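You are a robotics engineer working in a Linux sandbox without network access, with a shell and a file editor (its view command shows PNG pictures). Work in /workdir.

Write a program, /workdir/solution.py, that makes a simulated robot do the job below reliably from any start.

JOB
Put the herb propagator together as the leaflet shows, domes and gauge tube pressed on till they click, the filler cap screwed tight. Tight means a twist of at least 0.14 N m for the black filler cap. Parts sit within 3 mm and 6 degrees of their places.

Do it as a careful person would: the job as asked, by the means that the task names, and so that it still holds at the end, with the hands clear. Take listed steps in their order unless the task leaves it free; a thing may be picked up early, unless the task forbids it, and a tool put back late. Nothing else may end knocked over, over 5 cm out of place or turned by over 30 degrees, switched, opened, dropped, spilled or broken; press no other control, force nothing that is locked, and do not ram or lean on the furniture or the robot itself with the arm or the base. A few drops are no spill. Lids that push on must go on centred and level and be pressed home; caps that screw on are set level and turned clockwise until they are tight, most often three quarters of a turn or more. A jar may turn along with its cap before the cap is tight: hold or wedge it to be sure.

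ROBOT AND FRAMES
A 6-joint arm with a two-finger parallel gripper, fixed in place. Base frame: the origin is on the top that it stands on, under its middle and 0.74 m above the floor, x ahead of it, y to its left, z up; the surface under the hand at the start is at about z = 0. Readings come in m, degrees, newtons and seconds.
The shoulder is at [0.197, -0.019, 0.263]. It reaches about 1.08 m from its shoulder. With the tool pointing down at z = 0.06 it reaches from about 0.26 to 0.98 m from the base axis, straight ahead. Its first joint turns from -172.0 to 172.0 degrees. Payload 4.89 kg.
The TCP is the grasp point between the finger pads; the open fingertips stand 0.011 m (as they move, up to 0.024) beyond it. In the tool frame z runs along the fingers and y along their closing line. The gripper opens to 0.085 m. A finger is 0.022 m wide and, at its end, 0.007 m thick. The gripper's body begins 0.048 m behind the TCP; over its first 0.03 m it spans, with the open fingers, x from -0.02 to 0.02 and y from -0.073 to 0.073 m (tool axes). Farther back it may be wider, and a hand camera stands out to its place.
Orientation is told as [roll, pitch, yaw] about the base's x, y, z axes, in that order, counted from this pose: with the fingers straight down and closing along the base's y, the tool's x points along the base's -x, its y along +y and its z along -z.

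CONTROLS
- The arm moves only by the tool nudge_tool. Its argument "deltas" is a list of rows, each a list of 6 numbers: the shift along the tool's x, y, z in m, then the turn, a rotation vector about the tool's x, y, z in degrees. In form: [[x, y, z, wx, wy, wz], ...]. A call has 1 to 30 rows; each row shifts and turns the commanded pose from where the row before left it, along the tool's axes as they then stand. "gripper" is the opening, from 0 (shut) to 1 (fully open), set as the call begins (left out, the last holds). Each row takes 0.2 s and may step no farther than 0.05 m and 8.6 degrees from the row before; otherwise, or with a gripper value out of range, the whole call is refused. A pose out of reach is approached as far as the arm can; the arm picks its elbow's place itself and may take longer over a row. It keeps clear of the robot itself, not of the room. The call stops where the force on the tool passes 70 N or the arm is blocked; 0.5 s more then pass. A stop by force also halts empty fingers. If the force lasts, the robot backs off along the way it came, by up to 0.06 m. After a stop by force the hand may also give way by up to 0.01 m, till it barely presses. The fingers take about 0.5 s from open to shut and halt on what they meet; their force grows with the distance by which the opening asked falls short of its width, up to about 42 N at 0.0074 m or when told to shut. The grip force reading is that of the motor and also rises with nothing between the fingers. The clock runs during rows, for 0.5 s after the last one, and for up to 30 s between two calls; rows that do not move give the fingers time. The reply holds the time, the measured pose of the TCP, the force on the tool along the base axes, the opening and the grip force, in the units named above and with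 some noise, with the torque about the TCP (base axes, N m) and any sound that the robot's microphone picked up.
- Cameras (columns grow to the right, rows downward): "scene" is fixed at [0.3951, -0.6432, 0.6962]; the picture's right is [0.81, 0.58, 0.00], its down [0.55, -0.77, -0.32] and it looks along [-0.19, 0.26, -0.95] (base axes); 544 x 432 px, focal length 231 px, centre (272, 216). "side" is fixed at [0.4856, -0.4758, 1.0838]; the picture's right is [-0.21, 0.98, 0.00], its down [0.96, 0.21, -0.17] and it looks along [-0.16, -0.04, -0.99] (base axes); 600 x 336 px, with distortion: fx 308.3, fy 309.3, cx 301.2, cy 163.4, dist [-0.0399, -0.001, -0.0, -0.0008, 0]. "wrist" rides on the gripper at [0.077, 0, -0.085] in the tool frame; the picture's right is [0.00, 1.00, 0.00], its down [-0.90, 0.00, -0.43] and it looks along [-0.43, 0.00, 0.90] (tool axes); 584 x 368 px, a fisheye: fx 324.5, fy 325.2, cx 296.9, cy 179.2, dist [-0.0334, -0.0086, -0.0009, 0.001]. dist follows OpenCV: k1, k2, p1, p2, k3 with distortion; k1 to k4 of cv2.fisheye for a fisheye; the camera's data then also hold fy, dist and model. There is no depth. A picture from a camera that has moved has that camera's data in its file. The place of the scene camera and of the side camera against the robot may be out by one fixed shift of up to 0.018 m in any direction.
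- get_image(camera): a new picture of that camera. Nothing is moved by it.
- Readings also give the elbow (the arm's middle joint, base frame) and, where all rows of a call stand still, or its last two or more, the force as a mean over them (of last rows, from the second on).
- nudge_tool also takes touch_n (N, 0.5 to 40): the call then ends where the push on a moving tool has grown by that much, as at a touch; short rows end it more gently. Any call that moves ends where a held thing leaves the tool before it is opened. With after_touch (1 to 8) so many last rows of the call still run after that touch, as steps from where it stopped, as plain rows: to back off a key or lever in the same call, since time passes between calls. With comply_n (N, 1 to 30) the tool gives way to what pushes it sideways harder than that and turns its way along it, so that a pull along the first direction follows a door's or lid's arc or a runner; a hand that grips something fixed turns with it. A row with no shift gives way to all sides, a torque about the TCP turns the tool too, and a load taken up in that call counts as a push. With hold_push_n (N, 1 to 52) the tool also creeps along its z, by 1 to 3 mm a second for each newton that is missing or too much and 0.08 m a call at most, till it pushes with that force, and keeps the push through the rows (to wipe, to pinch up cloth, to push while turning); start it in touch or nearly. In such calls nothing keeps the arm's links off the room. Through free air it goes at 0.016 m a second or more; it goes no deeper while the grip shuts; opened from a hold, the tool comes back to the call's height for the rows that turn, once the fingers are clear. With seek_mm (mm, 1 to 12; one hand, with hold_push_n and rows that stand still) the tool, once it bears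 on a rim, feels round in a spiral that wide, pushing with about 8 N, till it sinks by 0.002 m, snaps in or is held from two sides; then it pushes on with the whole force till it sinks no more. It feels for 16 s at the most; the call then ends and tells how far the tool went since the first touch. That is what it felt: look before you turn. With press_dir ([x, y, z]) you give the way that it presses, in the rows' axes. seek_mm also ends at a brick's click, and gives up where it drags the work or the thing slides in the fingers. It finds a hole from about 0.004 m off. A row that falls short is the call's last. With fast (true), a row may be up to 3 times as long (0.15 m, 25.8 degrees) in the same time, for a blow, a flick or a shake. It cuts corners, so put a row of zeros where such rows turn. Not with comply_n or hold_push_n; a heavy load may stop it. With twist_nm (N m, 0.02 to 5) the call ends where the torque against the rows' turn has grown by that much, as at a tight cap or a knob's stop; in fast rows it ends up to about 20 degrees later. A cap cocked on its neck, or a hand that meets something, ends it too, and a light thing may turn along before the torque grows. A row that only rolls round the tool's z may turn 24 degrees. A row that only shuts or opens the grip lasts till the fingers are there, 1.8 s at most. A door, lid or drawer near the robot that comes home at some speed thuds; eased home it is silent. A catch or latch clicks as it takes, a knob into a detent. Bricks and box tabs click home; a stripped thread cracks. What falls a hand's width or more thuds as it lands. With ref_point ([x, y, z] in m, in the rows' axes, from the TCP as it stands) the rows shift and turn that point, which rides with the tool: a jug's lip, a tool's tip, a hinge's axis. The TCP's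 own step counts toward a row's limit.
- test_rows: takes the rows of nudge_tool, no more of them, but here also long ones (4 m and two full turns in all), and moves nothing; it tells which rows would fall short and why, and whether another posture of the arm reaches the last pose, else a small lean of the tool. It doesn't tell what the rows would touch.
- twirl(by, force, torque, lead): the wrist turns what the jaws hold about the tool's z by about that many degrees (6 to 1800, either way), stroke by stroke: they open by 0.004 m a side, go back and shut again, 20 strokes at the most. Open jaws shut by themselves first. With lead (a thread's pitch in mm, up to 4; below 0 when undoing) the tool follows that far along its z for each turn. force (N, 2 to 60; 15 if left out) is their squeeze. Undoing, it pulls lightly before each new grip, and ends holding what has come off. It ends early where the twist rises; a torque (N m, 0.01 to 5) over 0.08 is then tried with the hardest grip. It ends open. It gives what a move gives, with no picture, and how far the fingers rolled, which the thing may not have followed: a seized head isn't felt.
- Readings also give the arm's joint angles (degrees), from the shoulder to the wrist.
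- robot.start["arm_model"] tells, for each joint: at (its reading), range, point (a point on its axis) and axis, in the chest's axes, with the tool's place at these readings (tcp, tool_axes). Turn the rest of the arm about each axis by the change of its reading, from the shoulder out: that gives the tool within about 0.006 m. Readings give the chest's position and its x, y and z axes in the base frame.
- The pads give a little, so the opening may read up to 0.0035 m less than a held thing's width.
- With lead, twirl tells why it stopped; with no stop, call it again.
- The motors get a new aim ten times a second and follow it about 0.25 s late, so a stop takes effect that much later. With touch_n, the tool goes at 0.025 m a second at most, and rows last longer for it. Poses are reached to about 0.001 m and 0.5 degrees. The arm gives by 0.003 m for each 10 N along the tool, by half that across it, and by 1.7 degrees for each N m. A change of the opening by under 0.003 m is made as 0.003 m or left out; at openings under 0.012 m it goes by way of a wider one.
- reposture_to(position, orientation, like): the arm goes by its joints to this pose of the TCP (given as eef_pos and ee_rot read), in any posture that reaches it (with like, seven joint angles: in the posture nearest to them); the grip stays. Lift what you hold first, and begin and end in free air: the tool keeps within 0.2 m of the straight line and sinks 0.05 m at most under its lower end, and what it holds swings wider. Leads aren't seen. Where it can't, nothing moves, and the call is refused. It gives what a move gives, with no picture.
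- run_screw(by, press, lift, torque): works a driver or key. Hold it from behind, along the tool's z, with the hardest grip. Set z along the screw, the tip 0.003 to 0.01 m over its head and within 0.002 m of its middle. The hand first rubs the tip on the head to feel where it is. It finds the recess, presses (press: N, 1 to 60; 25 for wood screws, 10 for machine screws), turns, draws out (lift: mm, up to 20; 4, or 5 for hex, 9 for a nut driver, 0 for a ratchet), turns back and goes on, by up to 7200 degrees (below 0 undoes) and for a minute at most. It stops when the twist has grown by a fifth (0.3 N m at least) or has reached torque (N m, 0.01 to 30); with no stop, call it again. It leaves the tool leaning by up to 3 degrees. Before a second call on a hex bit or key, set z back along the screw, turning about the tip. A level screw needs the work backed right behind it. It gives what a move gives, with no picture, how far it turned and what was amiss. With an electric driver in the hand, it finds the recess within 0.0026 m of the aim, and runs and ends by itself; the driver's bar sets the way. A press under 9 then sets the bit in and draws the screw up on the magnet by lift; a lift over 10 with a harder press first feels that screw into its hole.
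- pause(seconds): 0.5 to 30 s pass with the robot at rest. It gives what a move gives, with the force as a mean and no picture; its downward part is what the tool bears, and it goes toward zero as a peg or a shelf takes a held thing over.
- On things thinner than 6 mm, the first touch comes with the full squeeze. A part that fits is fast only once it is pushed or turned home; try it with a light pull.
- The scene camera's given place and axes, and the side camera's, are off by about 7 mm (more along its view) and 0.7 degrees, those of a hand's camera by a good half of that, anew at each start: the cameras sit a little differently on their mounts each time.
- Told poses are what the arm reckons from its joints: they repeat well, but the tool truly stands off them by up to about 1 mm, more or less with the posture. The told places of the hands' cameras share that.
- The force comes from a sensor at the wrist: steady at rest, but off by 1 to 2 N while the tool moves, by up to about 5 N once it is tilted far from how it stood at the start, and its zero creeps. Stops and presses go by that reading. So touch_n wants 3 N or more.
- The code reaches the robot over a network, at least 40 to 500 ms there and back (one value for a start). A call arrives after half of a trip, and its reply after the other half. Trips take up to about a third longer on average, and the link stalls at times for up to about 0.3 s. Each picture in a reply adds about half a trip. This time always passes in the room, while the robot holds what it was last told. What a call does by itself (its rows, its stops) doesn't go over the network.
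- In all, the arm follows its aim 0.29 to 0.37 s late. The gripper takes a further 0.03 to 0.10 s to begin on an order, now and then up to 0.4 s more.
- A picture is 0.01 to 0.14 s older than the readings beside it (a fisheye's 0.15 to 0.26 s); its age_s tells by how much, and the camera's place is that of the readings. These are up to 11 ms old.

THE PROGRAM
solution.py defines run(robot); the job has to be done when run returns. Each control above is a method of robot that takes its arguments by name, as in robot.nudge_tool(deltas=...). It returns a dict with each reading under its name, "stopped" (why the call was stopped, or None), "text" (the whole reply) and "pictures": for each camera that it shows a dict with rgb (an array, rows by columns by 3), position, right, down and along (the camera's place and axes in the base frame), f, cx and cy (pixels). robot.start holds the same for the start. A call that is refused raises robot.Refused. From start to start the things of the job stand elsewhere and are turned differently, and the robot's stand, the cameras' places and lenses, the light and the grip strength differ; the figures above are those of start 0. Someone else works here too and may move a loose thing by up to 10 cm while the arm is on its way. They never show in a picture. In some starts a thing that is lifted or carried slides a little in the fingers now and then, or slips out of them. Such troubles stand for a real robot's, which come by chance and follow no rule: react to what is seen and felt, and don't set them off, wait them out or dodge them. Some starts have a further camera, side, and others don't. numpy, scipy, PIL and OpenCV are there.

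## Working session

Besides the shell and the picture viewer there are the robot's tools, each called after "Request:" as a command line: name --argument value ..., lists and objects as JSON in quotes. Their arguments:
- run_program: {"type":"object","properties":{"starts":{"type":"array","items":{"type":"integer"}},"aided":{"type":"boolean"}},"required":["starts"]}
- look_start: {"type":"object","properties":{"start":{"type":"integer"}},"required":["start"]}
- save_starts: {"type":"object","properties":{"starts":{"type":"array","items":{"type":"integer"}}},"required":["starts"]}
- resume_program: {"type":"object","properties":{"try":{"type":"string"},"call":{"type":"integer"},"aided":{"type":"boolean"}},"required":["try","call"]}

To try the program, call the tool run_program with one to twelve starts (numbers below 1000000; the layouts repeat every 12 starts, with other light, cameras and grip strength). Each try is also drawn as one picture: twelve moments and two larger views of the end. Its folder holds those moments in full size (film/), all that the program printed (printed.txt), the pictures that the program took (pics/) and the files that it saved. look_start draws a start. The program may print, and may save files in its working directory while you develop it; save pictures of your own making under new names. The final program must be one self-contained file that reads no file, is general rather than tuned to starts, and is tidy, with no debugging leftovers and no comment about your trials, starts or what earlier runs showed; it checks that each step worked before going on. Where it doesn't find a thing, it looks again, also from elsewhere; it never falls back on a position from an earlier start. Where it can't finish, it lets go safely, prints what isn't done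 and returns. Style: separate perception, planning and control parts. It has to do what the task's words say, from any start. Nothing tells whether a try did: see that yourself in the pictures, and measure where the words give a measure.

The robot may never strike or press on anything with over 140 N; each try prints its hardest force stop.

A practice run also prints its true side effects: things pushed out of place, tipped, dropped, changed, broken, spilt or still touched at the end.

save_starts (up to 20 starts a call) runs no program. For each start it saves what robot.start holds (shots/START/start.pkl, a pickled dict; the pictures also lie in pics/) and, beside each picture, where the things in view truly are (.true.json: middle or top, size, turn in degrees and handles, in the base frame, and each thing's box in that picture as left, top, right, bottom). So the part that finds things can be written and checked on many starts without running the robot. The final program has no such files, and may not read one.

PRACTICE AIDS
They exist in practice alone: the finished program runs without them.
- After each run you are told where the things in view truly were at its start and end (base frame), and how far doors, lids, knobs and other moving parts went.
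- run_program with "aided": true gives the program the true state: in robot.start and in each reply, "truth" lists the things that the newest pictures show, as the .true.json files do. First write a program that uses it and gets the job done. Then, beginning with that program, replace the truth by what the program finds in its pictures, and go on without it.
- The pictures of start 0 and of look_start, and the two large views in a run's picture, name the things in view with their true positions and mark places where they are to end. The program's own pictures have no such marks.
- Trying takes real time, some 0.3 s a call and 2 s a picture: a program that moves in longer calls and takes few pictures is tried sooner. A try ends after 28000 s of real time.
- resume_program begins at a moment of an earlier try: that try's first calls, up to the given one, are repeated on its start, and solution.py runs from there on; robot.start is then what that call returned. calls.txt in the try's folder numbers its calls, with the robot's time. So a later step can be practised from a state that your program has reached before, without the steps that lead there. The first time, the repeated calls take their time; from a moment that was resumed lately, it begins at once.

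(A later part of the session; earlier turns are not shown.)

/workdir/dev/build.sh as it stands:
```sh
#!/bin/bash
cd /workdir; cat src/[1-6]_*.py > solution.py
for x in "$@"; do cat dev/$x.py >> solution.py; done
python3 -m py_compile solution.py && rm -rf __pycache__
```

```bash
cd /workdir && sed -n 220,460p src/6_job.py; cat dev/debug.py; cat dev/dig.sh
```

```text
            transfer = plan_transfer(start, self.seat(step))
            if transfer:
                return self.grasp(start, *transfer)
            stopover = plan_stopover(start, self.seat(step), self.free_spots(part))
            if stopover is None:
                break
            self.grasp(start, *plan_transfer(start, stopover))
            self.put_down([stopover.pose])
        raise Trouble("it cannot be gripped where it lies")

    def holds_load(self):
        return self.arm.holds(self.load.width)

    def tool_for(self, goal):
        """The tool's pose that puts the load at a goal, turned no further than need be."""
        shape, in_tool = self.load.thing.shape, self.load.in_tool
        return nearest_likeness(shape, goal, self.arm.pose @ in_tool) @ inverse(in_tool)

    def carry_to(self, site, height):
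        """Carries the load to a height over a site; returns whether there was a way."""
        for _ in range(3):
            hold = replace(site, margin=0.0).hold(self.load.grip)
            if hold is None:
                break
            if self.travel(shift(z=height) @ hold[1], onward=[hold[1]]):
                return True
            self.shunned.append(hold[1])
        return False

    def measure_load(self, view):
        """Finds how the load sits in the fingers now, unless they hide it."""
        if not self.holds_load():
            raise Trouble("it slipped out of the fingers")
        between_fingers = shift(*self.arm.pose[:3, 3]) @ turn(z=heading(self.arm.pose[:3, 1]) - 90)
        self.scene.settle([view], [self.load.thing], HELD, between_fingers)
        self.load.in_tool = inverse(self.arm.pose) @ self.load.thing.pose
        view.cover(self.load.thing)

    def height_over(self, goal):
        return (self.arm.pose @ self.load.in_tool)[2, 3] - goal[2, 3]

    def lower(self, goal):
        """Sinks gently till the load bears on something."""
        height = self.height_over(goal)
        touched = self.arm.feel(shift(z=-height - 0.008) @ self.arm.aim, max(height / 30, 0.0004), LIGHT_TOUCH)
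        if not self.holds_load():
            raise Trouble("it slipped out of the fingers")
        if not touched:
            raise Trouble("it met nothing to bear on")

    def let_go(self):
        load, self.load = self.load, None
        load.thing.pose = self.arm.pose @ load.in_tool
        self.arm.set_fingers(load.width + RELEASE_ROOM + 0.001)
        self.arm.move(standing_back(self.arm.aim))

    def free_spots(self, part):
        spots = free_spots(self.scene.plans, part.middle, part.shape.radius + 0.04, self.scene.others(part))
        return list(islice(spots, 0, 36, 4))

    def put_down(self, poses):
        """Sets the load on the top, in the first of these poses that can be reached."""
        for pose in poses:
            if self.carry_to(self.site(self.load.thing, pose, leaving=True), 0.03):
                self.lower(pose)
                self.fallen.add(self.load.thing)
                return self.let_go()
        raise Trouble("there is no place to put it down")

    # ---- putting together

    def aim_at_seat(self, step, views):
        """Adds a view of the load and its seat, and sets the one over the other; returns whether that took little."""
        views.append(self.look())
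        self.measure_load(views[-1])
        before, rating = step.goal, self.scene.follow_assembly(views[:1] + views[1:][-1:], step.base)
        if rating < LEAST_SUPPORT or separation(before, step.goal)[0] > 0.008:
            self.find_assembly()
            raise Trouble("the trough is no longer where it was")
        tool = self.tool_for(shift(z=self.height_over(step.goal)) @ step.goal)
        if robot_gap([tool, self.tool_for(step.goal)], self.load.width, self.obstacles()) < -0.001:
            raise Trouble("it has slid too far in the fingers")
        distance, angle = separation(self.arm.pose, tool)
        self.arm.adjust(tool)
        return distance < 0.002 and angle < 1.5

    def line_up(self, step):
        """Brings the load to just above its seat."""
        if not self.carry_to(self.seat(step), step.clear):
            raise Trouble("it cannot be brought to its seat in this grip")
        views = []
        self.aim_at_seat(step, views)
        if self.arm.feel(shift(z=step.near - self.height_over(step.goal)) @ self.arm.aim):
            raise Trouble("it met something above its seat")
        if not any(self.aim_at_seat(step, views) for _ in range(3)):
            raise Trouble("it does not hold still over its seat")

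    def set_in(self, step):
        """Lowers the load onto its seat, feeling for it if it bears on a rim, and presses what has to click."""
        def is_aloft():
            heights.append(self.height_over(step.goal))
            has_sunk = heights[-1] < min(step.slack + 0.002, max(heights) - 0.0022)
            return self.arm.clicks == clicks and heights[-1] > step.slack and not has_sunk

        clicks, centred, heights = self.arm.clicks, self.arm.pose, []
        self.lower(step.goal)
        for offset in offsets_round(centred):
            if is_aloft():
                self.arm.move(shift(z=0.003) @ self.arm.aim)
                self.arm.adjust(shift(*offset, self.arm.pose[2, 3] - centred[2, 3]) @ centred)
                self.lower(step.goal)
        if is_aloft():
            self.arm.press(10, seek_mm=4)
        if is_aloft():
            raise Trouble("it does not go into its seat")
        if step.fastening == "click":
            for force in (20, 26, 32):
                if self.arm.clicks == clicks:
                    self.arm.press(force)
            if self.arm.clicks == clicks:
                raise Trouble("it does not click")
            self.fastened.add(step.part)

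    def is_seated(self, step, view):
        self.scene.follow_assembly([view], step.base)
        seat = step.part.pose = nearest_likeness(step.part.shape, step.goal, step.part.pose)
        if step.fastening == "click":
            return True
        support = self.scene.settle([view], [step.part], STANDING)
        return support > LEAST_SUPPORT and separation(seat, step.part.pose)[0] < 0.0025

    def check_seated(self, step):
        """Looks whether the part that was just let go sits in its place, if in doubt also from elsewhere."""
        views = chain([self.look()], self.views_of(step.part, CLOSE, CLOSE))
        if not any(self.is_seated(step, view) for view in views):
            raise Trouble("it does not sit in its place")

    def screw_tight(self, cap):
        """Turns the cap clockwise till it holds the torque twice. One that jams early is undone again."""
        grip = GRIPS[CAP][0]
        hold = self.site(cap).hold(grip)
        if hold is None:
            raise Trouble("it cannot be reached from straight above")
        self.reach_round(cap, hold[1], grip.width + REACHING_ROOM)
        total, stops = 0.0, 0
        for _ in range(6):
            rolled, met = self.arm.twirl(720, CAP_TORQUE)
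            total, stops = total + rolled, met * (stops + 1)
            if stops >= 2 and rolled < 30:
                break
        is_tight = stops >= 2 and total > 200
        if is_tight:
            self.fastened.add(cap)
            cap.pose = shift(z=-0.0043) @ cap.pose
        else:
            self.arm.twirl(-min(total + 180, 900), 3 * CAP_TORQUE)
            self.arm.set_fingers(grip.width + REACHING_ROOM)
        self.arm.move(standing_back(self.arm.aim))
        if not is_tight:
            raise Trouble("it does not screw tight")

    def fit(self, step):
        if self.load is None:
            self.fetch(step)
        self.line_up(step)
        self.set_in(step)
        self.lodged.add(step.part)
        self.let_go()
        self.check_seated(step)
        if step.fastening == "screw":
            self.screw_tight(step.part)

    def recover(self, step, keep):
        """Gets the hand clear after a trouble; a load is put down unless it is to be kept."""
        part = step.part
        if self.load and not self.holds_load():
            last, self.load = carry(self.arm.pose @ self.load.in_tool, part.shape.middle), None
            part.pose = part.shape.resting(np.eye(4), *last[:2])
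            self.fallen.add(part)
            if np.linalg.norm(last[:2] - step.goal[:2, 3]) < 0.02:
                part.pose = step.goal
                self.lodged.add(part)
        if self.load is None:
            if self.arm.aim[2, 3] < 0.17:
                self.arm.withdraw(standing_back(self.arm.aim))
            return
        if separation(self.arm.pose, self.load.taken_at)[0] < 0.001:
            self.shunned.append(self.load.taken_at)
            return self.let_go()
        self.arm.withdraw(shift(z=max(0.0, step.clear - self.height_over(step.goal))) @ self.arm.aim)
        self.load.in_tool = self.load.as_taken
        part.pose = self.arm.pose @ self.load.in_tool
        if not keep:
            self.put_down(resting_places(part.shape, self.free_spots(part)))

    def install(self, step):
        """Carries out one step, and tries it again after a trouble."""
        for attempt in range(ATTEMPTS):
            try:
                if attempt:
                    self.recover(step, keep=attempt % 2)
                if step.part not in self.fastened:
                    self.fit(step)
                self.scene.assembly[step.part] = step.base
                return
            except self.troubles as trouble:
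                print(f"{step.part.name}: {trouble}")
        raise Trouble(f"the {step.part.name} could not be fitted")

    def give_up(self, step):
        """Leaves the load on the top, or else on whatever is under it."""
        with suppress(*self.troubles):
            self.recover(step, keep=False)
        with suppress(*self.troubles):
            if self.load:
                self.arm.feel(shift(z=-self.height_over(np.eye(4)) - 0.02) @ self.arm.aim)
                self.let_go()

    def run(self):
        left = list(self.steps)
        try:
            self.survey()
            while left:
                self.install(left[0])
                left.pop(0)
            print("The propagator is put together.")
        except self.troubles as trouble:
            self.give_up(left[0])
            print(f"Stopped: {trouble}. Not done: {', '.join(step.part.name for step in left)}.")


def run(robot):
    Job(robot).run()


# ---- debugging
import pickle, time, traceback
np.set_printoptions(precision=2, suppress=True, linewidth=200)
def fmt(p):
    return 'None' if p is None else '(%.1f %.1f %.1f | h%.1f lean%.1f)' % (*(p[:3, 3] * 1000), heading(p[:3, 0]), min(lean(p), 180 - lean(p)))
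def dd(a, b): return difference(a, b) * [1e3, 1e3, 1e3, 1, 1, 1]
LOG = open('log.txt', 'w'); DBG = {'n': 0, 'truth': [], 'calls': 0}; T0 = time.time()
def log(*a): print(*a, file=LOG, flush=True)
_print = print
def print(*a, **k):
    _print(*a, **k)
    if 'file' not in k: _print('!!!', *a, file=LOG, flush=True)
def wrap(owner, name):
    def deco(f):
        old = getattr(owner, name); setattr(owner, name, lambda *a, **k: f(old, *a, **k))
    return deco
KEY = {TROUGH: 'trough', DECK: 'deck', WICK: 'wick', FLOAT: 'float', TUBE: 'tube', CAP: 'cap', DOME: 'dome', POTS[ORANGE]: 'orange', POTS[YELLOW]: 'yellow', POTS[BLUE]: 'blue'}
SHAPES = {**{v: k for k, v in KEY.items()}, 'leaflet': LEAFLET, 'stand': STAND[0].shape, 'pole': STAND[1].shape, 'wall': WALL}
def err(thing):
    c = [t for t in DBG['truth'] if KEY.get(thing.shape, '?') in t['name']]
    if not c or thing.pose is None: return ''
    t = min(c, key=lambda t: np.linalg.norm(thing.middle - t['centre']))
    return 'err[%.1f %.1f %.1f] tilt%s' % (*(thing.middle - t['centre']) * 1000, t['tilt'])
@wrap(Job, 'look')
def _(old, self):
    if self.load: self.load.thing.pose = self.arm.pose @ self.load.in_tool
    r = self.arm.robot.get_image(camera='wrist'); pic = r['pictures']['wrist']; DBG['truth'] = r.get('truth', [])
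    DBG['n'] += 1; names = {v: k for k, v in SHAPES.items()}
    d = {'pic': {**pic, 'rgb': None}, 'png': cv2.imencode('.png', pic['rgb'][:, :, ::-1])[1], 'tool': self.arm.pose, 'width': self.arm.width, 'mount': self.scene.mount, 'truth': DBG['truth'],
         'things': [(t.name, names[t.shape], t.pose, t in self.scene.assembly) for t in self.scene.things], 'load': self.load and (self.load.thing.name, self.load.in_tool)}
    pickle.dump(d, open('v%03d.pkl' % DBG['n'], 'wb'))
    log('  look', DBG['n'], fmt(self.arm.pose), 'call', DBG['calls'], 't%.0f' % self.arm.reply['t'], 'real%.0f' % (time.time() - T0)); DBG['calls'] += 1
    if self.load and DBG['truth'] and DBG['grasped'] is not None:
        th = Thing('', self.load.thing.shape, self.arm.pose @ DBG['grasped']); c = [t for t in DBG['truth'] if KEY[th.shape] in t['name']]
        if c:
            t = min(c, key=lambda t: np.linalg.norm(th.middle - t['centre']))
            log('    INHAND', self.load.thing.name, 'moved(tool)', ((t['centre'] - th.middle) @ self.arm.pose[:3, :3] * 1000).round(1), 'tilt %d vs %.0f' % (t['tilt'], lean(th.pose)), 'w%.1f' % (1000 * self.arm.width))
    return View(pic, self.scene.mount, self.arm.width)
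@wrap(Arm, 'note')
def _(old, self, reply):
    old(self, reply); DBG['calls'] += reply is not self.robot.start
    if reply.get('stopped') or reply.get('heard'): log('    stop:', str(reply.get('stopped')).replace('stopped in ', '').replace('the force on the tool changed', 'touch')[:45], '| heard', reply.get('heard'), fmt(self.pose), reply['contact_force'], 'w%.1f' % (1000 * self.width))
@wrap(Scene, 'fit')
def _(old, self, *a):
    r = old(self, *a); DBG['fits'].append('%.2f' % r); return r
@wrap(Scene, 'settle')
def _(old, self, view, things, guesses, tool=None):
    DBG['fits'] = []; before = things[0].pose; r = old(self, view, things, guesses, tool)
    f = shift(*carry(before, things[0].shape.middle)); d = dd(f, things[0].pose @ inverse(before) @ f)
    log('    fit', things[0].name.replace(' of the', ''), len(things), '/'.join(DBG['fits']), '>%.2f' % r, ' '.join('%.1f' % x for x in (d if tool is not None or guesses is ASKEW else d[[0, 1, 5]])), err(things[0])); return r
@wrap(Scene, 'search')
def _(old, self, views, part, attitudes, reach=np.inf):
    t = time.time(); r = old(self, views, part, attitudes, reach)
    log('    search', part.name, '%.2f' % r[0], fmt(r[1]), err(Thing('', part.shape, r[1])), '%.1fs' % (time.time() - t)); return r
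@wrap(Scene, 'calibrate')
def _(old, self, *a):
    r = old(self, *a); log('  calibrate %.2f' % r, dd(np.eye(4), self.mount), fmt(a[2].pose), err(a[2])); return r
@wrap(Job, 'grasp')
def _(old, self, site, grip, tool):
    part = site.part; DBG['grasped'] = None; log('  grasp', part.name, GRIPS[part.shape].index(grip), fmt(tool), 'gap%.1f' % (1000 * site.gap(tool, grip.width))); old(self, site, grip, tool); log('    width %.1f' % (1000 * self.arm.width)); DBG['grasped'] = self.load.in_tool
@wrap(Job, 'lower')
def _(old, self, goal):
    old(self, goal); log('    bears at %.1f' % (1000 * self.height_over(goal)))
@wrap(Arm, 'press')
def _(old, self, force, **k):
    p = self.pose; old(self, force, **k); log('    press', force, k, ((self.pose - p)[:3, 3] * 1000), self.reply.get('mean force'))
@wrap(Arm, 'twirl')
def _(old, self, *a):
    r = old(self, *a); log('    twirl', r, fmt(self.pose)); return r
@wrap(Job, 'install')
def _(old, self, step):
    log('==', step.part.name, 'call', DBG['calls']); old(self, step)
@wrap(Arm, 'allows')
def _(old, self, poses):
    r = old(self, poses); DBG['calls'] += 1
    if not r: log('    NOT ALLOWED', fmt(poses[-1]))
    return r
#!/bin/bash
# dig.sh runs... : bearing heights, presses and troubles per part
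for r in "$@"; do echo -n "$(basename $r): "; grep "^==\|bears\|press\|!!!" $r/log.txt | sed -e 's/ call.*//' -e 's/    bears at //' -e 's/    press \([0-9]*\) .*/P\1/' -e 's/== dome of the \(.\).*/|d\1/' -e 's/== \(...\).*/|\1/' -e 's/!!! LANDED .* off/<off/' -e 's/!!! FAILED.*/FAILED/' -e '/dropped/d' -e 's/!!! [^:]*: \(.\{0,30\}\).*/[\1]/' -e 's/!!! The prop.*/OK/' -e '/P20/d' | tr '\n' ' ' | cut -c1-1500; echo; done
```

```bash
cd /workdir && dev/build.sh debug && wc -l solution.py
```

```text
1953 solution.py
```

Request:
run_program --starts '[72,73,74,75,76,77,78,79,80,81,82,83]' --aided true

```text
start 72: the program ran to its end; ended at 672 s after 397 calls; force stops 0; side effects: none; picture: runs/035_start72/film.png
truly, at the start (base frame, m): green herb trough middle [0.265, -0.516, 0.035], turned 87.0 degrees; felt wick bar middle [0.228, -0.814, 0.009], turned 167.0 degrees; red float middle [0.124, -0.383, 0.034], turned 24.0 degrees; cream pot deck middle [0.117, -0.559, 0.01], turned 90.0 degrees; orange basil pot middle [0.008, -0.771, 0.033], turned 15.0 degrees; yellow thyme pot middle [0.285, -0.979, 0.033], turned 28.0 degrees; blue mint pot middle [0.462, -0.504, 0.033], turned -136.0 degrees; clear dome middle [0.195, -0.145, 0.031], turned 65.0 degrees; clear dome middle [0.455, -0.356, 0.031], turned -132.0 degrees; clear dome middle [0.262, -0.253, 0.031], turned -21.0 degrees; clear gauge tube middle [0.156, -0.321, 0.013], turned 154.0 degrees; black filler cap middle [0.32, -0.159, 0.008], turned 34.0 degrees; herb propagator leaflet middle [-0.065, -0.505, 0.133], turned 92.0 degrees
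truly, at the end (base frame, m): green herb trough middle [0.265, -0.516, 0.035], turned 87.0 degrees; felt wick bar middle [0.266, -0.517, 0.015], turned 87.0 degrees; red float middle [0.272, -0.381, 0.04], turned 37.0 degrees; cream pot deck middle [0.266, -0.489, 0.056], turned 87.0 degrees; orange basil pot middle [0.262, -0.59, 0.058], turned 146.0 degrees; yellow thyme pot middle [0.265, -0.518, 0.058], turned 11.0 degrees; blue mint pot middle [0.268, -0.447, 0.058], turned -137.0 degrees; clear dome middle [0.268, -0.447, 0.103], turned 32.0 degrees; clear dome middle [0.265, -0.518, 0.103], turned -150.0 degrees; clear dome middle [0.262, -0.59, 0.103], turned -24.0 degrees; clear gauge tube middle [0.271, -0.382, 0.076], turned 86.0 degrees; black filler cap middle [0.258, -0.656, 0.065], turned -160.0 degrees; herb propagator leaflet middle [-0.065, -0.505, 0.133], turned 92.0 degrees
blue pot: it is no longer where it was
The propagator is put together.

start 73: the program ran to its end; ended at 884 s after 450 calls; force stops 0; side effects: none; picture: runs/035_start73/film.png
truly, at the start (base frame, m): green herb trough middle [0.569, -0.219, 0.035], turned 179.0 degrees; felt wick bar middle [0.874, -0.411, 0.009], turned -84.0 degrees; red float middle [0.247, -0.036, 0.034], turned 143.0 degrees; cream pot deck middle [0.594, -0.361, 0.01], turned -9.0 degrees; orange basil pot middle [0.736, 0.019, 0.033], turned 166.0 degrees; yellow thyme pot middle [0.583, -0.036, 0.033], turned 55.0 degrees; blue mint pot middle [0.808, -0.243, 0.033], turned -23.0 degrees; clear dome middle [0.303, -0.215, 0.031], turned 91.0 degrees; clear dome middle [0.204, -0.202, 0.031], turned -34.0 degrees; clear dome middle [0.176, -0.371, 0.031],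 turned 80.0 degrees; clear gauge tube middle [0.342, -0.333, 0.013], turned -75.0 degrees; black filler cap middle [0.328, -0.137, 0.008], turned -74.0 degrees
truly, at the end (base frame, m): green herb trough middle [0.569, -0.218, 0.035], turned 179.0 degrees; felt wick bar middle [0.569, -0.218, 0.015], turned 0.0 degrees; red float middle [0.434, -0.217, 0.04], turned -157.0 degrees; cream pot deck middle [0.542, -0.218, 0.056], turned 179.0 degrees; orange basil pot middle [0.643, -0.219, 0.058], turned 160.0 degrees; yellow thyme pot middle [0.57, -0.217, 0.058], turned 39.0 degrees; blue mint pot middle [0.499, -0.218, 0.058], turned -39.0 degrees; clear dome middle [0.643, -0.219, 0.103], turned 119.0 degrees; clear dome middle [0.499, -0.218, 0.103], turned -35.0 degrees; clear dome middle [0.57, -0.217, 0.103], turned -166.0 degrees; clear gauge tube middle [0.435, -0.217, 0.076], turned 115.0 degrees; black filler cap middle [0.709, -0.22, 0.065], turned 121.0 degrees; herb propagator leaflet middle [0.52, -0.563, 0.133], turned -180.0 degrees
orange pot: the arm stopped on its way (stopped in row 8: the held thing left the tool; the commanded pose is now the measured one)
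dome of the yellow pot: the arm stopped on its way (stopped in row 10: the held thing left the tool; the commanded pose is now the measured one)
dome of the yellow pot: it is no longer where it was
dome of the yellow pot: it is no longer where it was
dome of the yellow pot: the fingers did not close on it
The propagator is put together.

start 74: the program ran to its end; ended at 703 s after 366 calls; force stops 0; side effects: none; picture: runs/035_start74/film.png
truly, at the start (base frame, m): green herb trough middle [0.145, 0.555, 0.035], turned 88.0 degrees; felt wick bar middle [-0.041, 0.275, 0.009], turned 102.0 degrees; red float middle [0.093, 0.773, 0.034], turned 158.0 degrees; cream pot deck middle [0.006, 0.531, 0.01], turned 80.0 degrees; orange basil pot middle [0.183, 0.298, 0.033], turned 104.0 degrees; yellow thyme pot middle [0.247, 0.161, 0.033], turned -100.0 degrees; blue mint pot middle [0.314, 0.408, 0.033], turned 93.0 degrees; clear dome middle [0.012, 0.804, 0.031], turned 168.0 degrees; clear dome middle [0.248, 0.696, 0.031], turned 177.0 degrees; clear dome middle [0.3, 0.601, 0.031], turned 100.0 degrees; clear gauge tube middle [0.092, 0.945, 0.013], turned -1.0 degrees; black filler cap middle [0.277, 0.777, 0.008], turned -114.0 degrees; herb propagator leaflet middle [-0.211, 0.619, 0.133], turned 91.0 degrees
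truly, at the end (base frame, m): green herb trough middle [0.144, 0.555, 0.035], turned 88.0 degrees; felt wick bar middle [0.143, 0.555, 0.015], turned 88.0 degrees; red float middle [0.149, 0.69, 0.04], turned 169.0 degrees; cream pot deck middle [0.144, 0.583, 0.056], turned 88.0 degrees; orange basil pot middle [0.142, 0.483, 0.058], turned 117.0 degrees; yellow thyme pot middle [0.143, 0.554, 0.058], turned -72.0 degrees; blue mint pot middle [0.145, 0.627, 0.058], turned 121.0 degrees; clear dome middle [0.143, 0.554, 0.103], turned 151.0 degrees; clear dome middle [0.145, 0.627, 0.103], turned -170.0 degrees; clear dome middle [0.142, 0.483, 0.103], turned 99.0 degrees; clear gauge tube middle [0.147, 0.689, 0.076], turned -134.0 degrees; black filler cap middle [0.14, 0.415, 0.065], turned 66.0 degrees; herb propagator leaflet middle [-0.211, 0.619, 0.133], turned 91.0 degrees
The propagator is put together.

start 75: the program ran to its end; ended at 702 s after 392 calls; force stops 0; side effects: none; picture: runs/035_start75/film.png
truly, at the start (base frame, m): green herb trough middle [0.395, -0.462, 0.035], turned 172.0 degrees; felt wick bar middle [0.276, -0.853, 0.009], turned -163.0 degrees; red float middle [0.342, -0.167, 0.034], turned -95.0 degrees; cream pot deck middle [0.133, -0.387, 0.01], turned -83.0 degrees; orange basil pot middle [0.154, -0.707, 0.033], turned -4.0 degrees; yellow thyme pot middle [0.376, -0.715, 0.033], turned -101.0 degrees; blue mint pot middle [0.311, -0.604, 0.033], turned 123.0 degrees; clear dome middle [0.3, -0.073, 0.031], turned 144.0 degrees; clear dome middle [0.482, -0.321, 0.031], turned -126.0 degrees; clear dome middle [0.382, -0.306, 0.031], turned 120.0 degrees; clear gauge tube middle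 [0.283, -0.183, 0.013], turned -6.0 degrees; black filler cap middle [0.244, -0.323, 0.008], turned 35.0 degrees; herb propagator leaflet middle [-0.064, -0.47, 0.133], turned 90.0 degrees
truly, at the end (base frame, m): green herb trough middle [0.395, -0.461, 0.035], turned 172.0 degrees; felt wick bar middle [0.394, -0.462, 0.015], turned -8.0 degrees; red float middle [0.262, -0.443, 0.04], turned -132.0 degrees; cream pot deck middle [0.367, -0.458, 0.056], turned 172.0 degrees; orange basil pot middle [0.468, -0.472, 0.058], turned 18.0 degrees; yellow thyme pot middle [0.396, -0.463, 0.058], turned -93.0 degrees; blue mint pot middle [0.325, -0.453, 0.058], turned 112.0 degrees; clear dome middle [0.325, -0.453, 0.103], turned 92.0 degrees; clear dome middle [0.396, -0.463, 0.103], turned -148.0 degrees; clear dome middle [0.468, -0.472, 0.103], turned 112.0 degrees; clear gauge tube middle [0.262, -0.444, 0.076], turned 87.0 degrees; black filler cap middle [0.534, -0.48, 0.065], turned -120.0 degrees; herb propagator leaflet middle [-0.064, -0.47, 0.133], turned 90.0 degrees
wick bar: the arm stopped on its way (stopped in row 5: the held thing left the tool; the commanded pose is now the measured one)
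The propagator is put together.

start 76: the program ran to its end; ended at 730 s after 404 calls; force stops 0; side effects: none; picture: runs/035_start76/film.png
truly, at the start (base frame, m): green herb trough middle [0.551, -0.137, 0.035], turned -179.0 degrees; felt wick bar middle [0.86, -0.349, 0.009], turned 143.0 degrees; red float middle [0.282, -0.131, 0.034], turned -116.0 degrees; cream pot deck middle [0.521, -0.258, 0.01], turned 179.0 degrees; orange basil pot middle [0.787, -0.177, 0.033], turned 57.0 degrees; yellow thyme pot middle [0.934, -0.074, 0.033], turned -123.0 degrees; blue mint pot middle [0.642, 0.07, 0.033], turned -4.0 degrees; clear dome middle [0.355, 0.049, 0.031], turned -123.0 degrees; clear dome middle [0.075, -0.251, 0.031], turned 74.0 degrees; clear dome middle [0.571, -0.026, 0.031], turned -86.0 degrees; clear gauge tube middle [0.162, -0.142, 0.013], turned 97.0 degrees; black filler cap middle [0.229, -0.025, 0.008], turned 28.0 degrees
truly, at the end (base frame, m): green herb trough middle [0.552, -0.137, 0.035], turned -179.0 degrees; felt wick bar middle [0.552, -0.137, 0.015], turned -179.0 degrees; red float middle [0.417, -0.139, 0.04], turned -70.0 degrees; cream pot deck middle [0.523, -0.137, 0.056], turned -179.0 degrees; orange basil pot middle [0.624, -0.135, 0.058], turned 58.0 degrees; yellow thyme pot middle [0.553, -0.136, 0.058], turned -137.0 degrees; blue mint pot middle [0.479, -0.137, 0.058], turned -34.0 degrees; clear dome middle [0.553, -0.136, 0.103], turned -138.0 degrees; clear dome middle [0.479, -0.137, 0.103], turned 104.0 degrees; clear dome middle [0.624, -0.135, 0.103], turned -101.0 degrees; clear gauge tube middle [0.417, -0.139, 0.076], turned 148.0 degrees; black filler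 cap middle [0.692, -0.134, 0.065], turned -167.0 degrees; herb propagator leaflet middle [0.515, -0.437, 0.133], turned 175.0 degrees
wick bar: it is no longer where it was
The propagator is put together.

start 77: the program ran to its end; ended at 663 s after 358 calls; force stops 0; side effects: none; picture: runs/035_start77/film.png
truly, at the start (base frame, m): green herb trough middle [0.399, -0.625, 0.035], turned 148.0 degrees; felt wick bar middle [0.057, -0.869, 0.009], turned 38.0 degrees; red float middle [0.347, -0.427, 0.034], turned -82.0 degrees; cream pot deck middle [0.126, -0.522, 0.01], turned -103.0 degrees; orange basil pot middle [0.347, -0.818, 0.033], turned -28.0 degrees; yellow thyme pot middle [0.458, -0.928, 0.033], turned 46.0 degrees; blue mint pot middle [0.247, -0.878, 0.033], turned -38.0 degrees; clear dome middle [0.145, -0.288, 0.031], turned -43.0 degrees; clear dome middle [0.445, -0.415, 0.031], turned -172.0 degrees; clear dome middle [0.429, -0.326, 0.031], turned 107.0 degrees; clear gauge tube middle [0.489, -0.135, 0.013], turned 23.0 degrees; black filler cap middle [0.236, -0.404, 0.008], turned -18.0 degrees
truly, at the end (base frame, m): green herb trough middle [0.399, -0.625, 0.035], turned 148.0 degrees; felt wick bar middle [0.399, -0.624, 0.015], turned 148.0 degrees; red float middle [0.284, -0.552, 0.04], turned -36.0 degrees; cream pot deck middle [0.376, -0.609, 0.056], turned 148.0 degrees; orange basil pot middle [0.462, -0.663, 0.058], turned -15.0 degrees; yellow thyme pot middle [0.4, -0.624, 0.058], turned -1.0 degrees; blue mint pot middle [0.339, -0.587, 0.058], turned -26.0 degrees; clear dome middle [0.339, -0.587, 0.103], turned -16.0 degrees; clear dome middle [0.462, -0.663, 0.103],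 turned -175.0 degrees; clear dome middle [0.4, -0.624, 0.103], turned 89.0 degrees; clear gauge tube middle [0.286, -0.552, 0.076], turned -79.0 degrees; black filler cap middle [0.518, -0.699, 0.065], turned -169.0 degrees; herb propagator leaflet middle [-0.064, -0.483, 0.133], turned 89.0 degrees
The propagator is put together.

start 78: the program ran to its end; ended at 689 s after 376 calls; force stops 0; side effects: none; picture: runs/035_start78/film.png
truly, at the start (base frame, m): green herb trough middle [0.548, -0.108, 0.035], turned -152.0 degrees; felt wick bar middle [0.778, -0.499, 0.009], turned 82.0 degrees; red float middle [0.3, -0.383, 0.034], turned -127.0 degrees; cream pot deck middle [0.572, -0.34, 0.01], turned -170.0 degrees; orange basil pot middle [0.921, -0.357, 0.033], turned 12.0 degrees; yellow thyme pot middle [0.778, -0.105, 0.033], turned 14.0 degrees; blue mint pot middle [0.897, -0.207, 0.033], turned 112.0 degrees; clear dome middle [0.284, -0.104, 0.031], turned 15.0 degrees; clear dome middle [0.24, -0.297, 0.031], turned -153.0 degrees; clear dome middle [0.142, -0.276, 0.031], turned -44.0 degrees; clear gauge tube middle [0.38, -0.301, 0.013], turned 74.0 degrees; black filler cap middle [0.201, -0.122, 0.008], turned -73.0 degrees
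truly, at the end (base frame, m): green herb trough middle [0.547, -0.108, 0.035], turned -152.0 degrees; felt wick bar middle [0.547, -0.108, 0.015], turned -152.0 degrees; red float middle [0.428, -0.171, 0.04], turned -115.0 degrees; cream pot deck middle [0.523, -0.121, 0.056], turned -152.0 degrees; orange basil pot middle [0.613, -0.074, 0.058], turned 22.0 degrees; yellow thyme pot middle [0.549, -0.107, 0.058], turned -3.0 degrees; blue mint pot middle [0.485, -0.142, 0.058], turned 27.0 degrees; clear dome middle [0.613, -0.074, 0.103], turned 27.0 degrees; clear dome middle [0.549, -0.107, 0.103], turned -111.0 degrees; clear dome middle [0.485, -0.142, 0.103], turned 28.0 degrees; clear gauge tube middle [0.429, -0.17, 0.076], turned 100.0 degrees; black filler cap middle [0.671, -0.043, 0.065], turned 139.0 degrees; herb propagator leaflet middle [0.52, -0.564, 0.133], turned -180.0 degrees
blue pot: the arm stopped on its way (stopped in row 6: the held thing left the tool; the commanded pose is now the measured one)
The propagator is put together.

start 79: the program ran to its end; ended at 656 s after 375 calls; force stops 0; side effects: none; picture: runs/035_start79/film.png
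truly, at the start (base frame, m): green herb trough middle [0.259, -0.523, 0.035], turned 91.0 degrees; felt wick bar middle [0.053, -0.847, 0.009], turned -61.0 degrees; red float middle [0.2, -0.296, 0.034], turned -106.0 degrees; cream pot deck middle [0.14, -0.52, 0.01], turned 90.0 degrees; orange basil pot middle [0.368, -0.585, 0.033], turned 84.0 degrees; yellow thyme pot middle [0.168, -0.86, 0.033], turned 111.0 degrees; blue mint pot middle [0.418, -0.852, 0.033], turned -3.0 degrees; clear dome middle [0.293, -0.247, 0.031], turned -136.0 degrees; clear dome middle [0.185, -0.171, 0.031], turned 118.0 degrees; clear dome middle [0.437, -0.393, 0.031], turned -146.0 degrees; clear gauge tube middle [0.524, -0.408, 0.013], turned -104.0 degrees; black filler cap middle [0.109, -0.306, 0.008], turned 169.0 degrees; herb propagator leaflet middle [-0.048, -0.51, 0.133], turned 96.0 degrees
truly, at the end (base frame, m): green herb trough middle [0.259, -0.524, 0.035], turned 91.0 degrees; felt wick bar middle [0.26, -0.524, 0.015], turned -89.0 degrees; red float middle [0.257, -0.389, 0.04], turned -106.0 degrees; cream pot deck middle [0.259, -0.496, 0.056], turned 91.0 degrees; orange basil pot middle [0.261, -0.597, 0.058], turned 25.0 degrees; yellow thyme pot middle [0.259, -0.525, 0.058], turned 111.0 degrees; blue mint pot middle [0.259, -0.453, 0.058], turned -2.0 degrees; clear dome middle [0.259, -0.525, 0.103], turned -151.0 degrees; clear dome middle [0.259, -0.453, 0.103], turned 74.0 degrees; clear dome middle [0.261, -0.597, 0.103], turned -175.0 degrees; clear gauge tube middle [0.257, -0.389, 0.076], turned -92.0 degrees; black filler cap middle [0.262, -0.664, 0.065], turned -10.0 degrees; herb propagator leaflet middle [-0.048, -0.51, 0.133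], turned 96.0 degrees
The propagator is put together.

start 80: the program ran to its end; ended at 1102 s after 479 calls; force stops 0; side effects: none; picture: runs/035_start80/film.png
truly, at the start (base frame, m): green herb trough middle [0.215, -0.536, 0.035], turned 136.0 degrees; felt wick bar middle [0.359, -0.844, 0.009], turned 98.0 degrees; red float middle [0.198, -0.279, 0.034], turned 39.0 degrees; cream pot deck middle [0.102, -0.605, 0.01], turned 129.0 degrees; orange basil pot middle [0.415, -0.456, 0.033], turned -106.0 degrees; yellow thyme pot middle [0.414, -0.723, 0.033], turned -28.0 degrees; blue mint pot middle [0.499, -0.606, 0.033], turned 159.0 degrees; clear dome middle [-0.142, -0.274, 0.031], turned -43.0 degrees; clear dome middle [0.038, -0.346, 0.031], turned -152.0 degrees; clear dome middle [0.296, -0.391, 0.031], turned -135.0 degrees; clear gauge tube middle [-0.053, -0.461, 0.013], turned -92.0 degrees; black filler cap middle [-0.047, -0.316, 0.008], turned 166.0 degrees
truly, at the end (base frame, m): green herb trough middle [0.215, -0.536, 0.035], turned 136.0 degrees; felt wick bar middle [0.214, -0.535, 0.015], turned 136.0 degrees; red float middle [0.117, -0.443, 0.04], turned 118.0 degrees; cream pot deck middle [0.194, -0.517, 0.056], turned 137.0 degrees; orange basil pot middle [0.267, -0.587, 0.058], turned -135.0 degrees; yellow thyme pot middle [0.214, -0.537, 0.058], turned -42.0 degrees; blue mint pot middle [0.163, -0.488, 0.058], turned 131.0 degrees; clear dome middle [0.163, -0.488, 0.103], turned -12.0 degrees; clear dome middle [0.214, -0.537, 0.103], turned 168.0 degrees; clear dome middle [0.267, -0.587, 0.103], turned -149.0 degrees; clear gauge tube middle [0.117, -0.444, 0.076], turned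 -150.0 degrees; black filler cap middle [0.316, -0.633, 0.065], turned 96.0 degrees; herb propagator leaflet middle [-0.082, -0.678, 0.133], turned 132.0 degrees
The propagator is put together.

start 81: the program ran to its end; ended at 1241 s after 768 calls; force stops 0; side effects: none; picture: runs/035_start81/film.png
truly, at the start (base frame, m): green herb trough middle [0.285, -0.52, 0.035], turned 90.0 degrees; felt wick bar middle [0.048, -0.813, 0.009], turned -167.0 degrees; red float middle [0.173, -0.3, 0.034], turned -130.0 degrees; cream pot deck middle [0.163, -0.594, 0.01], turned 91.0 degrees; orange basil pot middle [0.425, -0.513, 0.033], turned 91.0 degrees; yellow thyme pot middle [0.44, -0.632, 0.033], turned -140.0 degrees; blue mint pot middle [0.288, -0.762, 0.033], turned -110.0 degrees; clear dome middle [0.424, -0.278, 0.031], turned 111.0 degrees; clear dome middle [0.143, -0.386, 0.031], turned -14.0 degrees; clear dome middle [0.403, -0.382, 0.031], turned -104.0 degrees; clear gauge tube middle [0.257, -0.06, 0.013], turned 94.0 degrees; black filler cap middle [0.303, -0.227, 0.008], turned 175.0 degrees; herb propagator leaflet middle [-0.064, -0.52, 0.133], turned 90.0 degrees
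truly, at the end (base frame, m): green herb trough middle [0.285, -0.52, 0.035], turned 90.0 degrees; felt wick bar middle [0.164, -0.771, 0.009], turned 179.0 degrees; red float middle [0.173, -0.3, 0.034], turned -130.0 degrees; cream pot deck middle [0.163, -0.592, 0.01], turned 91.0 degrees; orange basil pot middle [0.425, -0.513, 0.033], turned 91.0 degrees; yellow thyme pot middle [0.44, -0.632, 0.033], turned -140.0 degrees; blue mint pot middle [0.288, -0.762, 0.033], turned -110.0 degrees; clear dome middle [0.424, -0.278, 0.031], turned 111.0 degrees; clear dome middle [0.143, -0.386, 0.031], turned -14.0 degrees; clear dome middle [0.403, -0.382, 0.031], turned -104.0 degrees; clear gauge tube middle [0.257, -0.06, 0.013], turned 94.0 degrees; black filler cap middle [0.303, -0.227, 0.008], turned 175.0 degrees
wick bar: the arm stopped on its way (stopped in row 10: the held thing left the tool; the commanded pose is now the measured one)
wick bar: it is not to be seen
wick bar: it is not to be seen
wick bar: it is not to be seen
wick bar: it is not to be seen
wick bar: it is not to be seen
wick bar: it is not to be seen
wick bar: it is not to be seen
wick bar: it is not to be seen
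wick bar: it is not to be seen
Stopped: the wick bar could not be fitted. Not done: wick bar, float, pot deck, gauge tube, filler cap, orange pot, yellow pot, blue pot, dome of the orange pot, dome of the yellow pot, dome of the blue pot.

start 82: the program ran to its end; ended at 694 s after 365 calls; force stops 0; side effects: none; picture: runs/035_start82/film.png
truly, at the start (base frame, m): green herb trough middle [0.385, -0.563, 0.035], turned 20.0 degrees; felt wick bar middle [0.153, -0.771, 0.009], turned 86.0 degrees; red float middle [0.242, -0.28, 0.034], turned -169.0 degrees; cream pot deck middle [0.142, -0.459, 0.01], turned 89.0 degrees; orange basil pot middle [0.281, -0.732, 0.033], turned 152.0 degrees; yellow thyme pot middle [0.319, -0.873, 0.033], turned 3.0 degrees; blue mint pot middle [0.409, -0.753, 0.033], turned -2.0 degrees; clear dome middle [0.198, -0.123, 0.031], turned -135.0 degrees; clear dome middle [0.436, -0.398, 0.031], turned -164.0 degrees; clear dome middle [0.412, -0.083, 0.031], turned 77.0 degrees; clear gauge tube middle [0.361, -0.288, 0.013], turned 179.0 degrees; black filler cap middle [0.287, -0.374, 0.008], turned -149.0 degrees
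truly, at the end (base frame, m): green herb trough middle [0.384, -0.562, 0.035], turned 20.0 degrees; felt wick bar middle [0.385, -0.562, 0.015], turned 19.0 degrees; red float middle [0.511, -0.515, 0.04], turned -165.0 degrees; cream pot deck middle [0.411, -0.553, 0.056], turned 20.0 degrees; orange basil pot middle [0.317, -0.588, 0.058], turned 157.0 degrees; yellow thyme pot middle [0.384, -0.563, 0.058], turned 8.0 degrees; blue mint pot middle [0.452, -0.538, 0.058], turned 18.0 degrees; clear dome middle [0.452, -0.538, 0.103], turned -130.0 degrees; clear dome middle [0.317, -0.588, 0.103], turned 172.0 degrees; clear dome middle [0.384, -0.563, 0.103], turned 37.0 degrees; clear gauge tube middle [0.511, -0.517, 0.076], turned 126.0 degrees; black filler cap middle [0.253, -0.609, 0.065], turned 24.0 degrees
The propagator is put together.

start 83: the program ran to its end; ended at 783 s after 434 calls; force stops 0; side effects: none; picture: runs/035_start83/film.png
truly, at the start (base frame, m): green herb trough middle [0.324, -0.514, 0.035], turned 91.0 degrees; felt wick bar middle [0.047, -0.821, 0.009], turned 180.0 degrees; red float middle [0.414, -0.26, 0.034], turned 14.0 degrees; cream pot deck middle [0.195, -0.532, 0.01], turned 97.0 degrees; orange basil pot middle [0.507, -0.641, 0.033], turned 24.0 degrees; yellow thyme pot middle [0.417, -0.827, 0.033], turned -127.0 degrees; blue mint pot middle [0.243, -0.76, 0.033], turned -128.0 degrees; clear dome middle [0.344, -0.223, 0.031], turned -3.0 degrees; clear dome middle [0.239, -0.294, 0.031], turned -88.0 degrees; clear dome middle [0.338, -0.133, 0.031], turned 143.0 degrees; clear gauge tube middle [0.178, -0.161, 0.013], turned 62.0 degrees; black filler cap middle [0.165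, -0.282, 0.008], turned 48.0 degrees
truly, at the end (base frame, m): green herb trough middle [0.325, -0.514, 0.035], turned 91.0 degrees; felt wick bar middle [0.324, -0.514, 0.015], turned 91.0 degrees; red float middle [0.321, -0.379, 0.04], turned -15.0 degrees; cream pot deck middle [0.324, -0.486, 0.056], turned 91.0 degrees; orange basil pot middle [0.326, -0.587, 0.058], turned -75.0 degrees; yellow thyme pot middle [0.324, -0.515, 0.058], turned -130.0 degrees; blue mint pot middle [0.324, -0.443, 0.058], turned -113.0 degrees; clear dome middle [0.324, -0.515, 0.103], turned -16.0 degrees; clear dome middle [0.326, -0.587, 0.103], turned -87.0 degrees; clear dome middle [0.324, -0.443, 0.103], turned 114.0 degrees; clear gauge tube middle [0.323, -0.379, 0.076], turned 102.0 degrees; black filler cap middle [0.328, -0.654, 0.065], turned -98.0 degrees; herb propagator leaflet middle [-0.06, -0.471, 0.133], turned 92.0 degrees
wick bar: the arm stopped on its way (stopped in row 5: the held thing left the tool; the commanded pose is now the measured one)
orange pot: the arm stopped on its way (stopped in row 4: the held thing left the tool; the commanded pose is now the measured one)
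The propagator is put together.
```

```bash
cd /workdir; dev/dig.sh runs/035*; sed -n '/== wick/,$p' runs/035_start81/log.txt | head -60
```

```text
035_start72: |wic 2.5 3.6 0.8 |flo 0.5 |pot -0.1 |gau 0.3 1.4 |fil 0.1 |ora 1.0 |yel 0.1 |blu [it is no longer where it was] 0.0 |do 1.6 |dy 1.1 |db 1.4 OK 

035_start73: |wic -0.1 |flo -0.4 |pot 8.3 0.5 |gau -0.4 1.7 |fil -0.1 |ora [the arm stopped on its way (st] 0.8 |yel 0.7 |blu -0.1 |do 1.2 |dy [the arm stopped on its way (st] [it is no longer where it was] [it is no longer where it was] [the fingers did not close on i] 6.2 5.8 3.0 |db 2.0 OK 

035_start74: |wic -0.4 |flo 0.6 |pot -0.5 |gau -0.1 1.3 |fil 0.5 |ora 0.5 |yel 0.8 |blu 0.3 |do 2.2 |dy 1.3 |db 1.7 OK 

035_start75: |wic [the arm stopped on its way (st] -0.6 |flo 0.1 |pot -0.0 |gau 0.3 2.0 |fil 0.0 |ora 0.4 |yel 0.4 |blu 0.3 |do 1.4 |dy 1.5 |db 1.6 OK 

035_start76: |wic [it is no longer where it was] 4.0 0.5 |flo 1.2 |pot -0.4 |gau 0.6 1.4 |fil 0.5 |ora -0.5 |yel 0.7 |blu -0.3 |do 1.3 |dy 1.1 |db 3.1 1.5 OK 

035_start77: |wic 0.2 |flo 1.7 |pot 0.1 |gau -3.0 -0.0 |fil 0.7 |ora -0.1 |yel 0.5 |blu 0.3 |do 1.5 |dy 1.8 |db 1.0 OK 

035_start78: |wic 0.3 |flo 1.6 |pot -0.2 |gau 1.4 |fil 1.0 |ora -0.2 |yel -0.6 |blu [the arm stopped on its way (st] 0.2 |do 2.8 |dy 1.7 |db 2.0 OK 

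035_start79: |wic 0.1 0.1 |flo 0.0 |pot -0.1 |gau 0.8 |fil 0.2 |ora 0.3 |yel 0.5 |blu 0.5 |do 1.6 |dy 1.7 |db 1.3 OK 

035_start80: |wic 0.9 |flo 3.4 3.3 5.3 3.2 3.2 3.2 3.3 3.3 P10 |pot 0.0 |gau -0.3 3.1 |fil 8.9 8.9 8.9 8.7 8.4 8.9 8.9 8.9     stop: row 12: it sank and bears again, or is held f | heard None (314.1 -625.5 91.0 | h106.2 lean45.3) [-0.2, -0.9, 3.1] w35.9 P10 |ora 0.4 |yel 0.6 |blu 1.0 |do 1.8 |dy 0.4 |db -0.2 1.9 OK 

035_start81: |wic [the arm stopped on its way (st] [it is not to be seen] [it is not to be seen] [it is not to be seen] [it is not to be seen] [it is not to be seen] [it is not to be seen] [it is not to be seen] [it is not to be seen] [it is not to be seen] [the wick bar could not be fitt] 

035_start82: |wic 0.7 |flo -0.1 |pot 0.2 |gau 1.4 |fil 0.6 |ora 1.0 |yel 0.1 |blu 0.7 |do 1.7 |dy 1.3 |db 0.7 OK 

035_start83: |wic [the arm stopped on its way (st] 0.7 |flo -0.2 |pot -0.4 |gau 1.8 9.8 1.9 |fil 0.2 |ora [the arm stopped on its way (st] 0.8 |yel 0.1 |blu 0.5 |do 1.4 |dy 3.5 1.7 |db 1.3 OK 

== wick bar call 25
  look 9 (31.0 -803.8 124.3 | h150.2 lean0.3) call 27 t64 real110
    search wick bar 0.81 (46.6 -813.9 0.0 | h13.2 lean0.0) err[-1.4 -0.9 0.3] tilt0 0.4s
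  grasp wick bar 36 (75.8 -807.0 32.4 | h13.2 lean0.0) gap9.0
  look 10 (75.8 -806.8 66.6 | h13.2 lean0.2) call 31 t74 real114
    fit wick bar 1 0.96 >0.96 0.7 0.6 -0.0 err[-0.6 -0.3 0.3] tilt0
  look 11 (76.6 -807.1 31.3 | h13.2 lean0.2) call 33 t78 real116
    fit wick bar 1 0.95 >0.95 0.3 0.2 0.0 err[-0.3 -0.1 0.3] tilt0
  look 12 (76.5 -807.2 31.5 | h13.2 lean0.1) call 36 t82 real118
    fit wick bar 1 0.94 >0.94 -0.1 0.2 -0.2 err[-0.3 0.3 0.3] tilt0
    width 34.0
    stop: row 10: the held thing left the tool; the com | heard None (210.0 -665.8 121.6 | h53.4 lean0.2) [0.2, 0.4, 0.2] w0.0
!!! wick bar: the arm stopped on its way (stopped in row 10: the held thing left the tool; the commanded pose is now the measured one)
  look 13 (201.3 -673.2 124.0 | h59.9 lean0.3) call 42 t93 real123
    search wick bar 0.00 None  0.1s
  look 14 (192.0 -633.1 204.1 | h89.9 lean0.2) call 45 t96 real125
    search wick bar 0.29 (-75.6 -765.9 0.0 | h28.5 lean0.0) err[-239.6 5.1 0.3] tilt180 0.4s
  look 15 (234.5 -615.7 264.4 | h60.0 lean0.1) call 48 t99 real127
    search wick bar 0.00 None  0.3s
  look 16 (176.2 -680.3 124.6 | h150.1 lean0.1) call 51 t104 real130
    search wick bar 0.00 None  0.2s
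  look 17 (283.5 -520.7 369.8 | h-125.2 lean0.2) call 54 t109 real132
  look 18 (283.5 -520.8 369.4 | h144.9 lean0.2) call 57 t114 real134
  look 19 (283.5 -520.8 369.7 | h54.9 lean0.2) call 60 t118 real136
  look 20 (283.5 -520.7 369.4 | h-35.4 lean0.0) call 63 t123 real138
    search wick bar 0.26 (305.1 171.6 0.0 | h0.0 lean0.0) err[141.1 942.6 0.3] tilt180 3.0s
  look 21 (569.4 -478.8 369.7 | h-9.1 lean0.2) call 66 t129 real144
  look 22 (569.4 -478.9 369.4 | h80.7 lean0.2) call 69 t134 real146
  look 23 (569.6 -479.0 369.9 | h171.0 lean0.1) call 72 t138 real148
  look 24 (569.6 -479.0 369.7 | h-99.1 lean0.1) call 75 t143 real151
    search wick bar 0.28 (247.6 150.2 0.0 | h-1.2 lean0.0) err[83.6 921.2 0.3] tilt180 3.3s
  look 25 (447.6 -234.8 369.8 | h-93.3 lean0.2) call 78 t149 real157
  look 26 (447.6 -234.9 369.5 | h176.8 lean0.2) call 81 t154 real160
  look 27 (447.7 -234.9 369.3 | h86.7 lean0.2) call 84 t159 real162
  look 28 (447.6 -234.8 369.5 | h-3.1 lean0.1) call 87 t164 real164
    search wick bar 0.22 (622.4 -894.6 0.0 | h91.2 lean0.0) err[458.4 -123.6 0.3] tilt180 9.2s
  look 29 (110.3 -698.3 370.0 | h-51.9 lean0.1) call 90 t172 real176
  look 30 (110.5 -698.4 369.8 | h38.1 lean0.2) call 93 t177 real178
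  look 31 (110.7 -698.5 369.8 | h128.0 lean0.1) call 96 t181 real180
  look 32 (110.3 -698.4 369.6 | h-141.8 lean0.2) call 99 t186 real182
    search wick bar 0.40 (-59.5 -715.5 0.0 | h-0.1 lean0.0) err[-223.5 55.5 0.3] tilt180 2.8s
  look 33 (161.3 -407.3 369.6 | h-139.6 lean0.2) call 102 t192 real187
  look 34 (161.4 -407.5 369.4 | h130.6 lean0.2) call 105 t197 real189
  look 35 (161.1 -407.6 369.3 | h40.5 lean0.2) call 108 t202 real192
  look 36 (160.9 -407.7 369.2 | h-49.7 lean0.2) call 111 t206 real194
    search wick bar 0.33 (488.1 156.9 0.0 | h65.1 lean0.0) err[324.1 927.9 0.3] tilt180 2.5s
  look 37 (362.9 -630.1 369.1 | h-30.3 lean0.0) call 114 t212 real199
  look 38 (363.0 -630.1 369.5 | h59.8 lean0.1) call 117 t217 real201
  look 39 (362.5 -630.1 369.3 | h149.6 lean0.3) call 120 t221 real204
  look 40 (362.7 -630.1 369.2 | h-120.1 lean0.2) call 123 t226 real205
    search wick bar 0.29 (178.7 -1162.3 0.0 | h3.0 lean0.0) err[14.7 -391.3 0.3] tilt180 2.2s
!!! wick bar: it is not to be seen
  look 41 (282.4 -520.8 369.8 | h-125.0 lean0.2) call 126 t231 real210
  look 42 (282.5 -520.8 369.5 | h144.7 lean0.1) call 129 t236 real212
  look 43 (282.5 -520.8 369.8 | h54.8 lean0.1) call 132 t240 real214
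  look 44 (282.6 -520.8 369.5 | h-35.4 lean0.1) call 135 t245 real216
    search wick bar 0.24 (614.8 -955.2 0.0 | h85.3 lean0.0) err[450.8 -184.2 0.3] tilt180 6.6s
  look 45 (568.1 -479.1 370.1 | h-9.4 lean0.2) call 138 t251 real225
  look 46 (568.2 -479.2 369.7 | h80.8 lean0.2) call 141 t256 real227
  look 47 (568.4 -478.9 369.5 | h170.7 lean0.1) call 144 t261 real229
```

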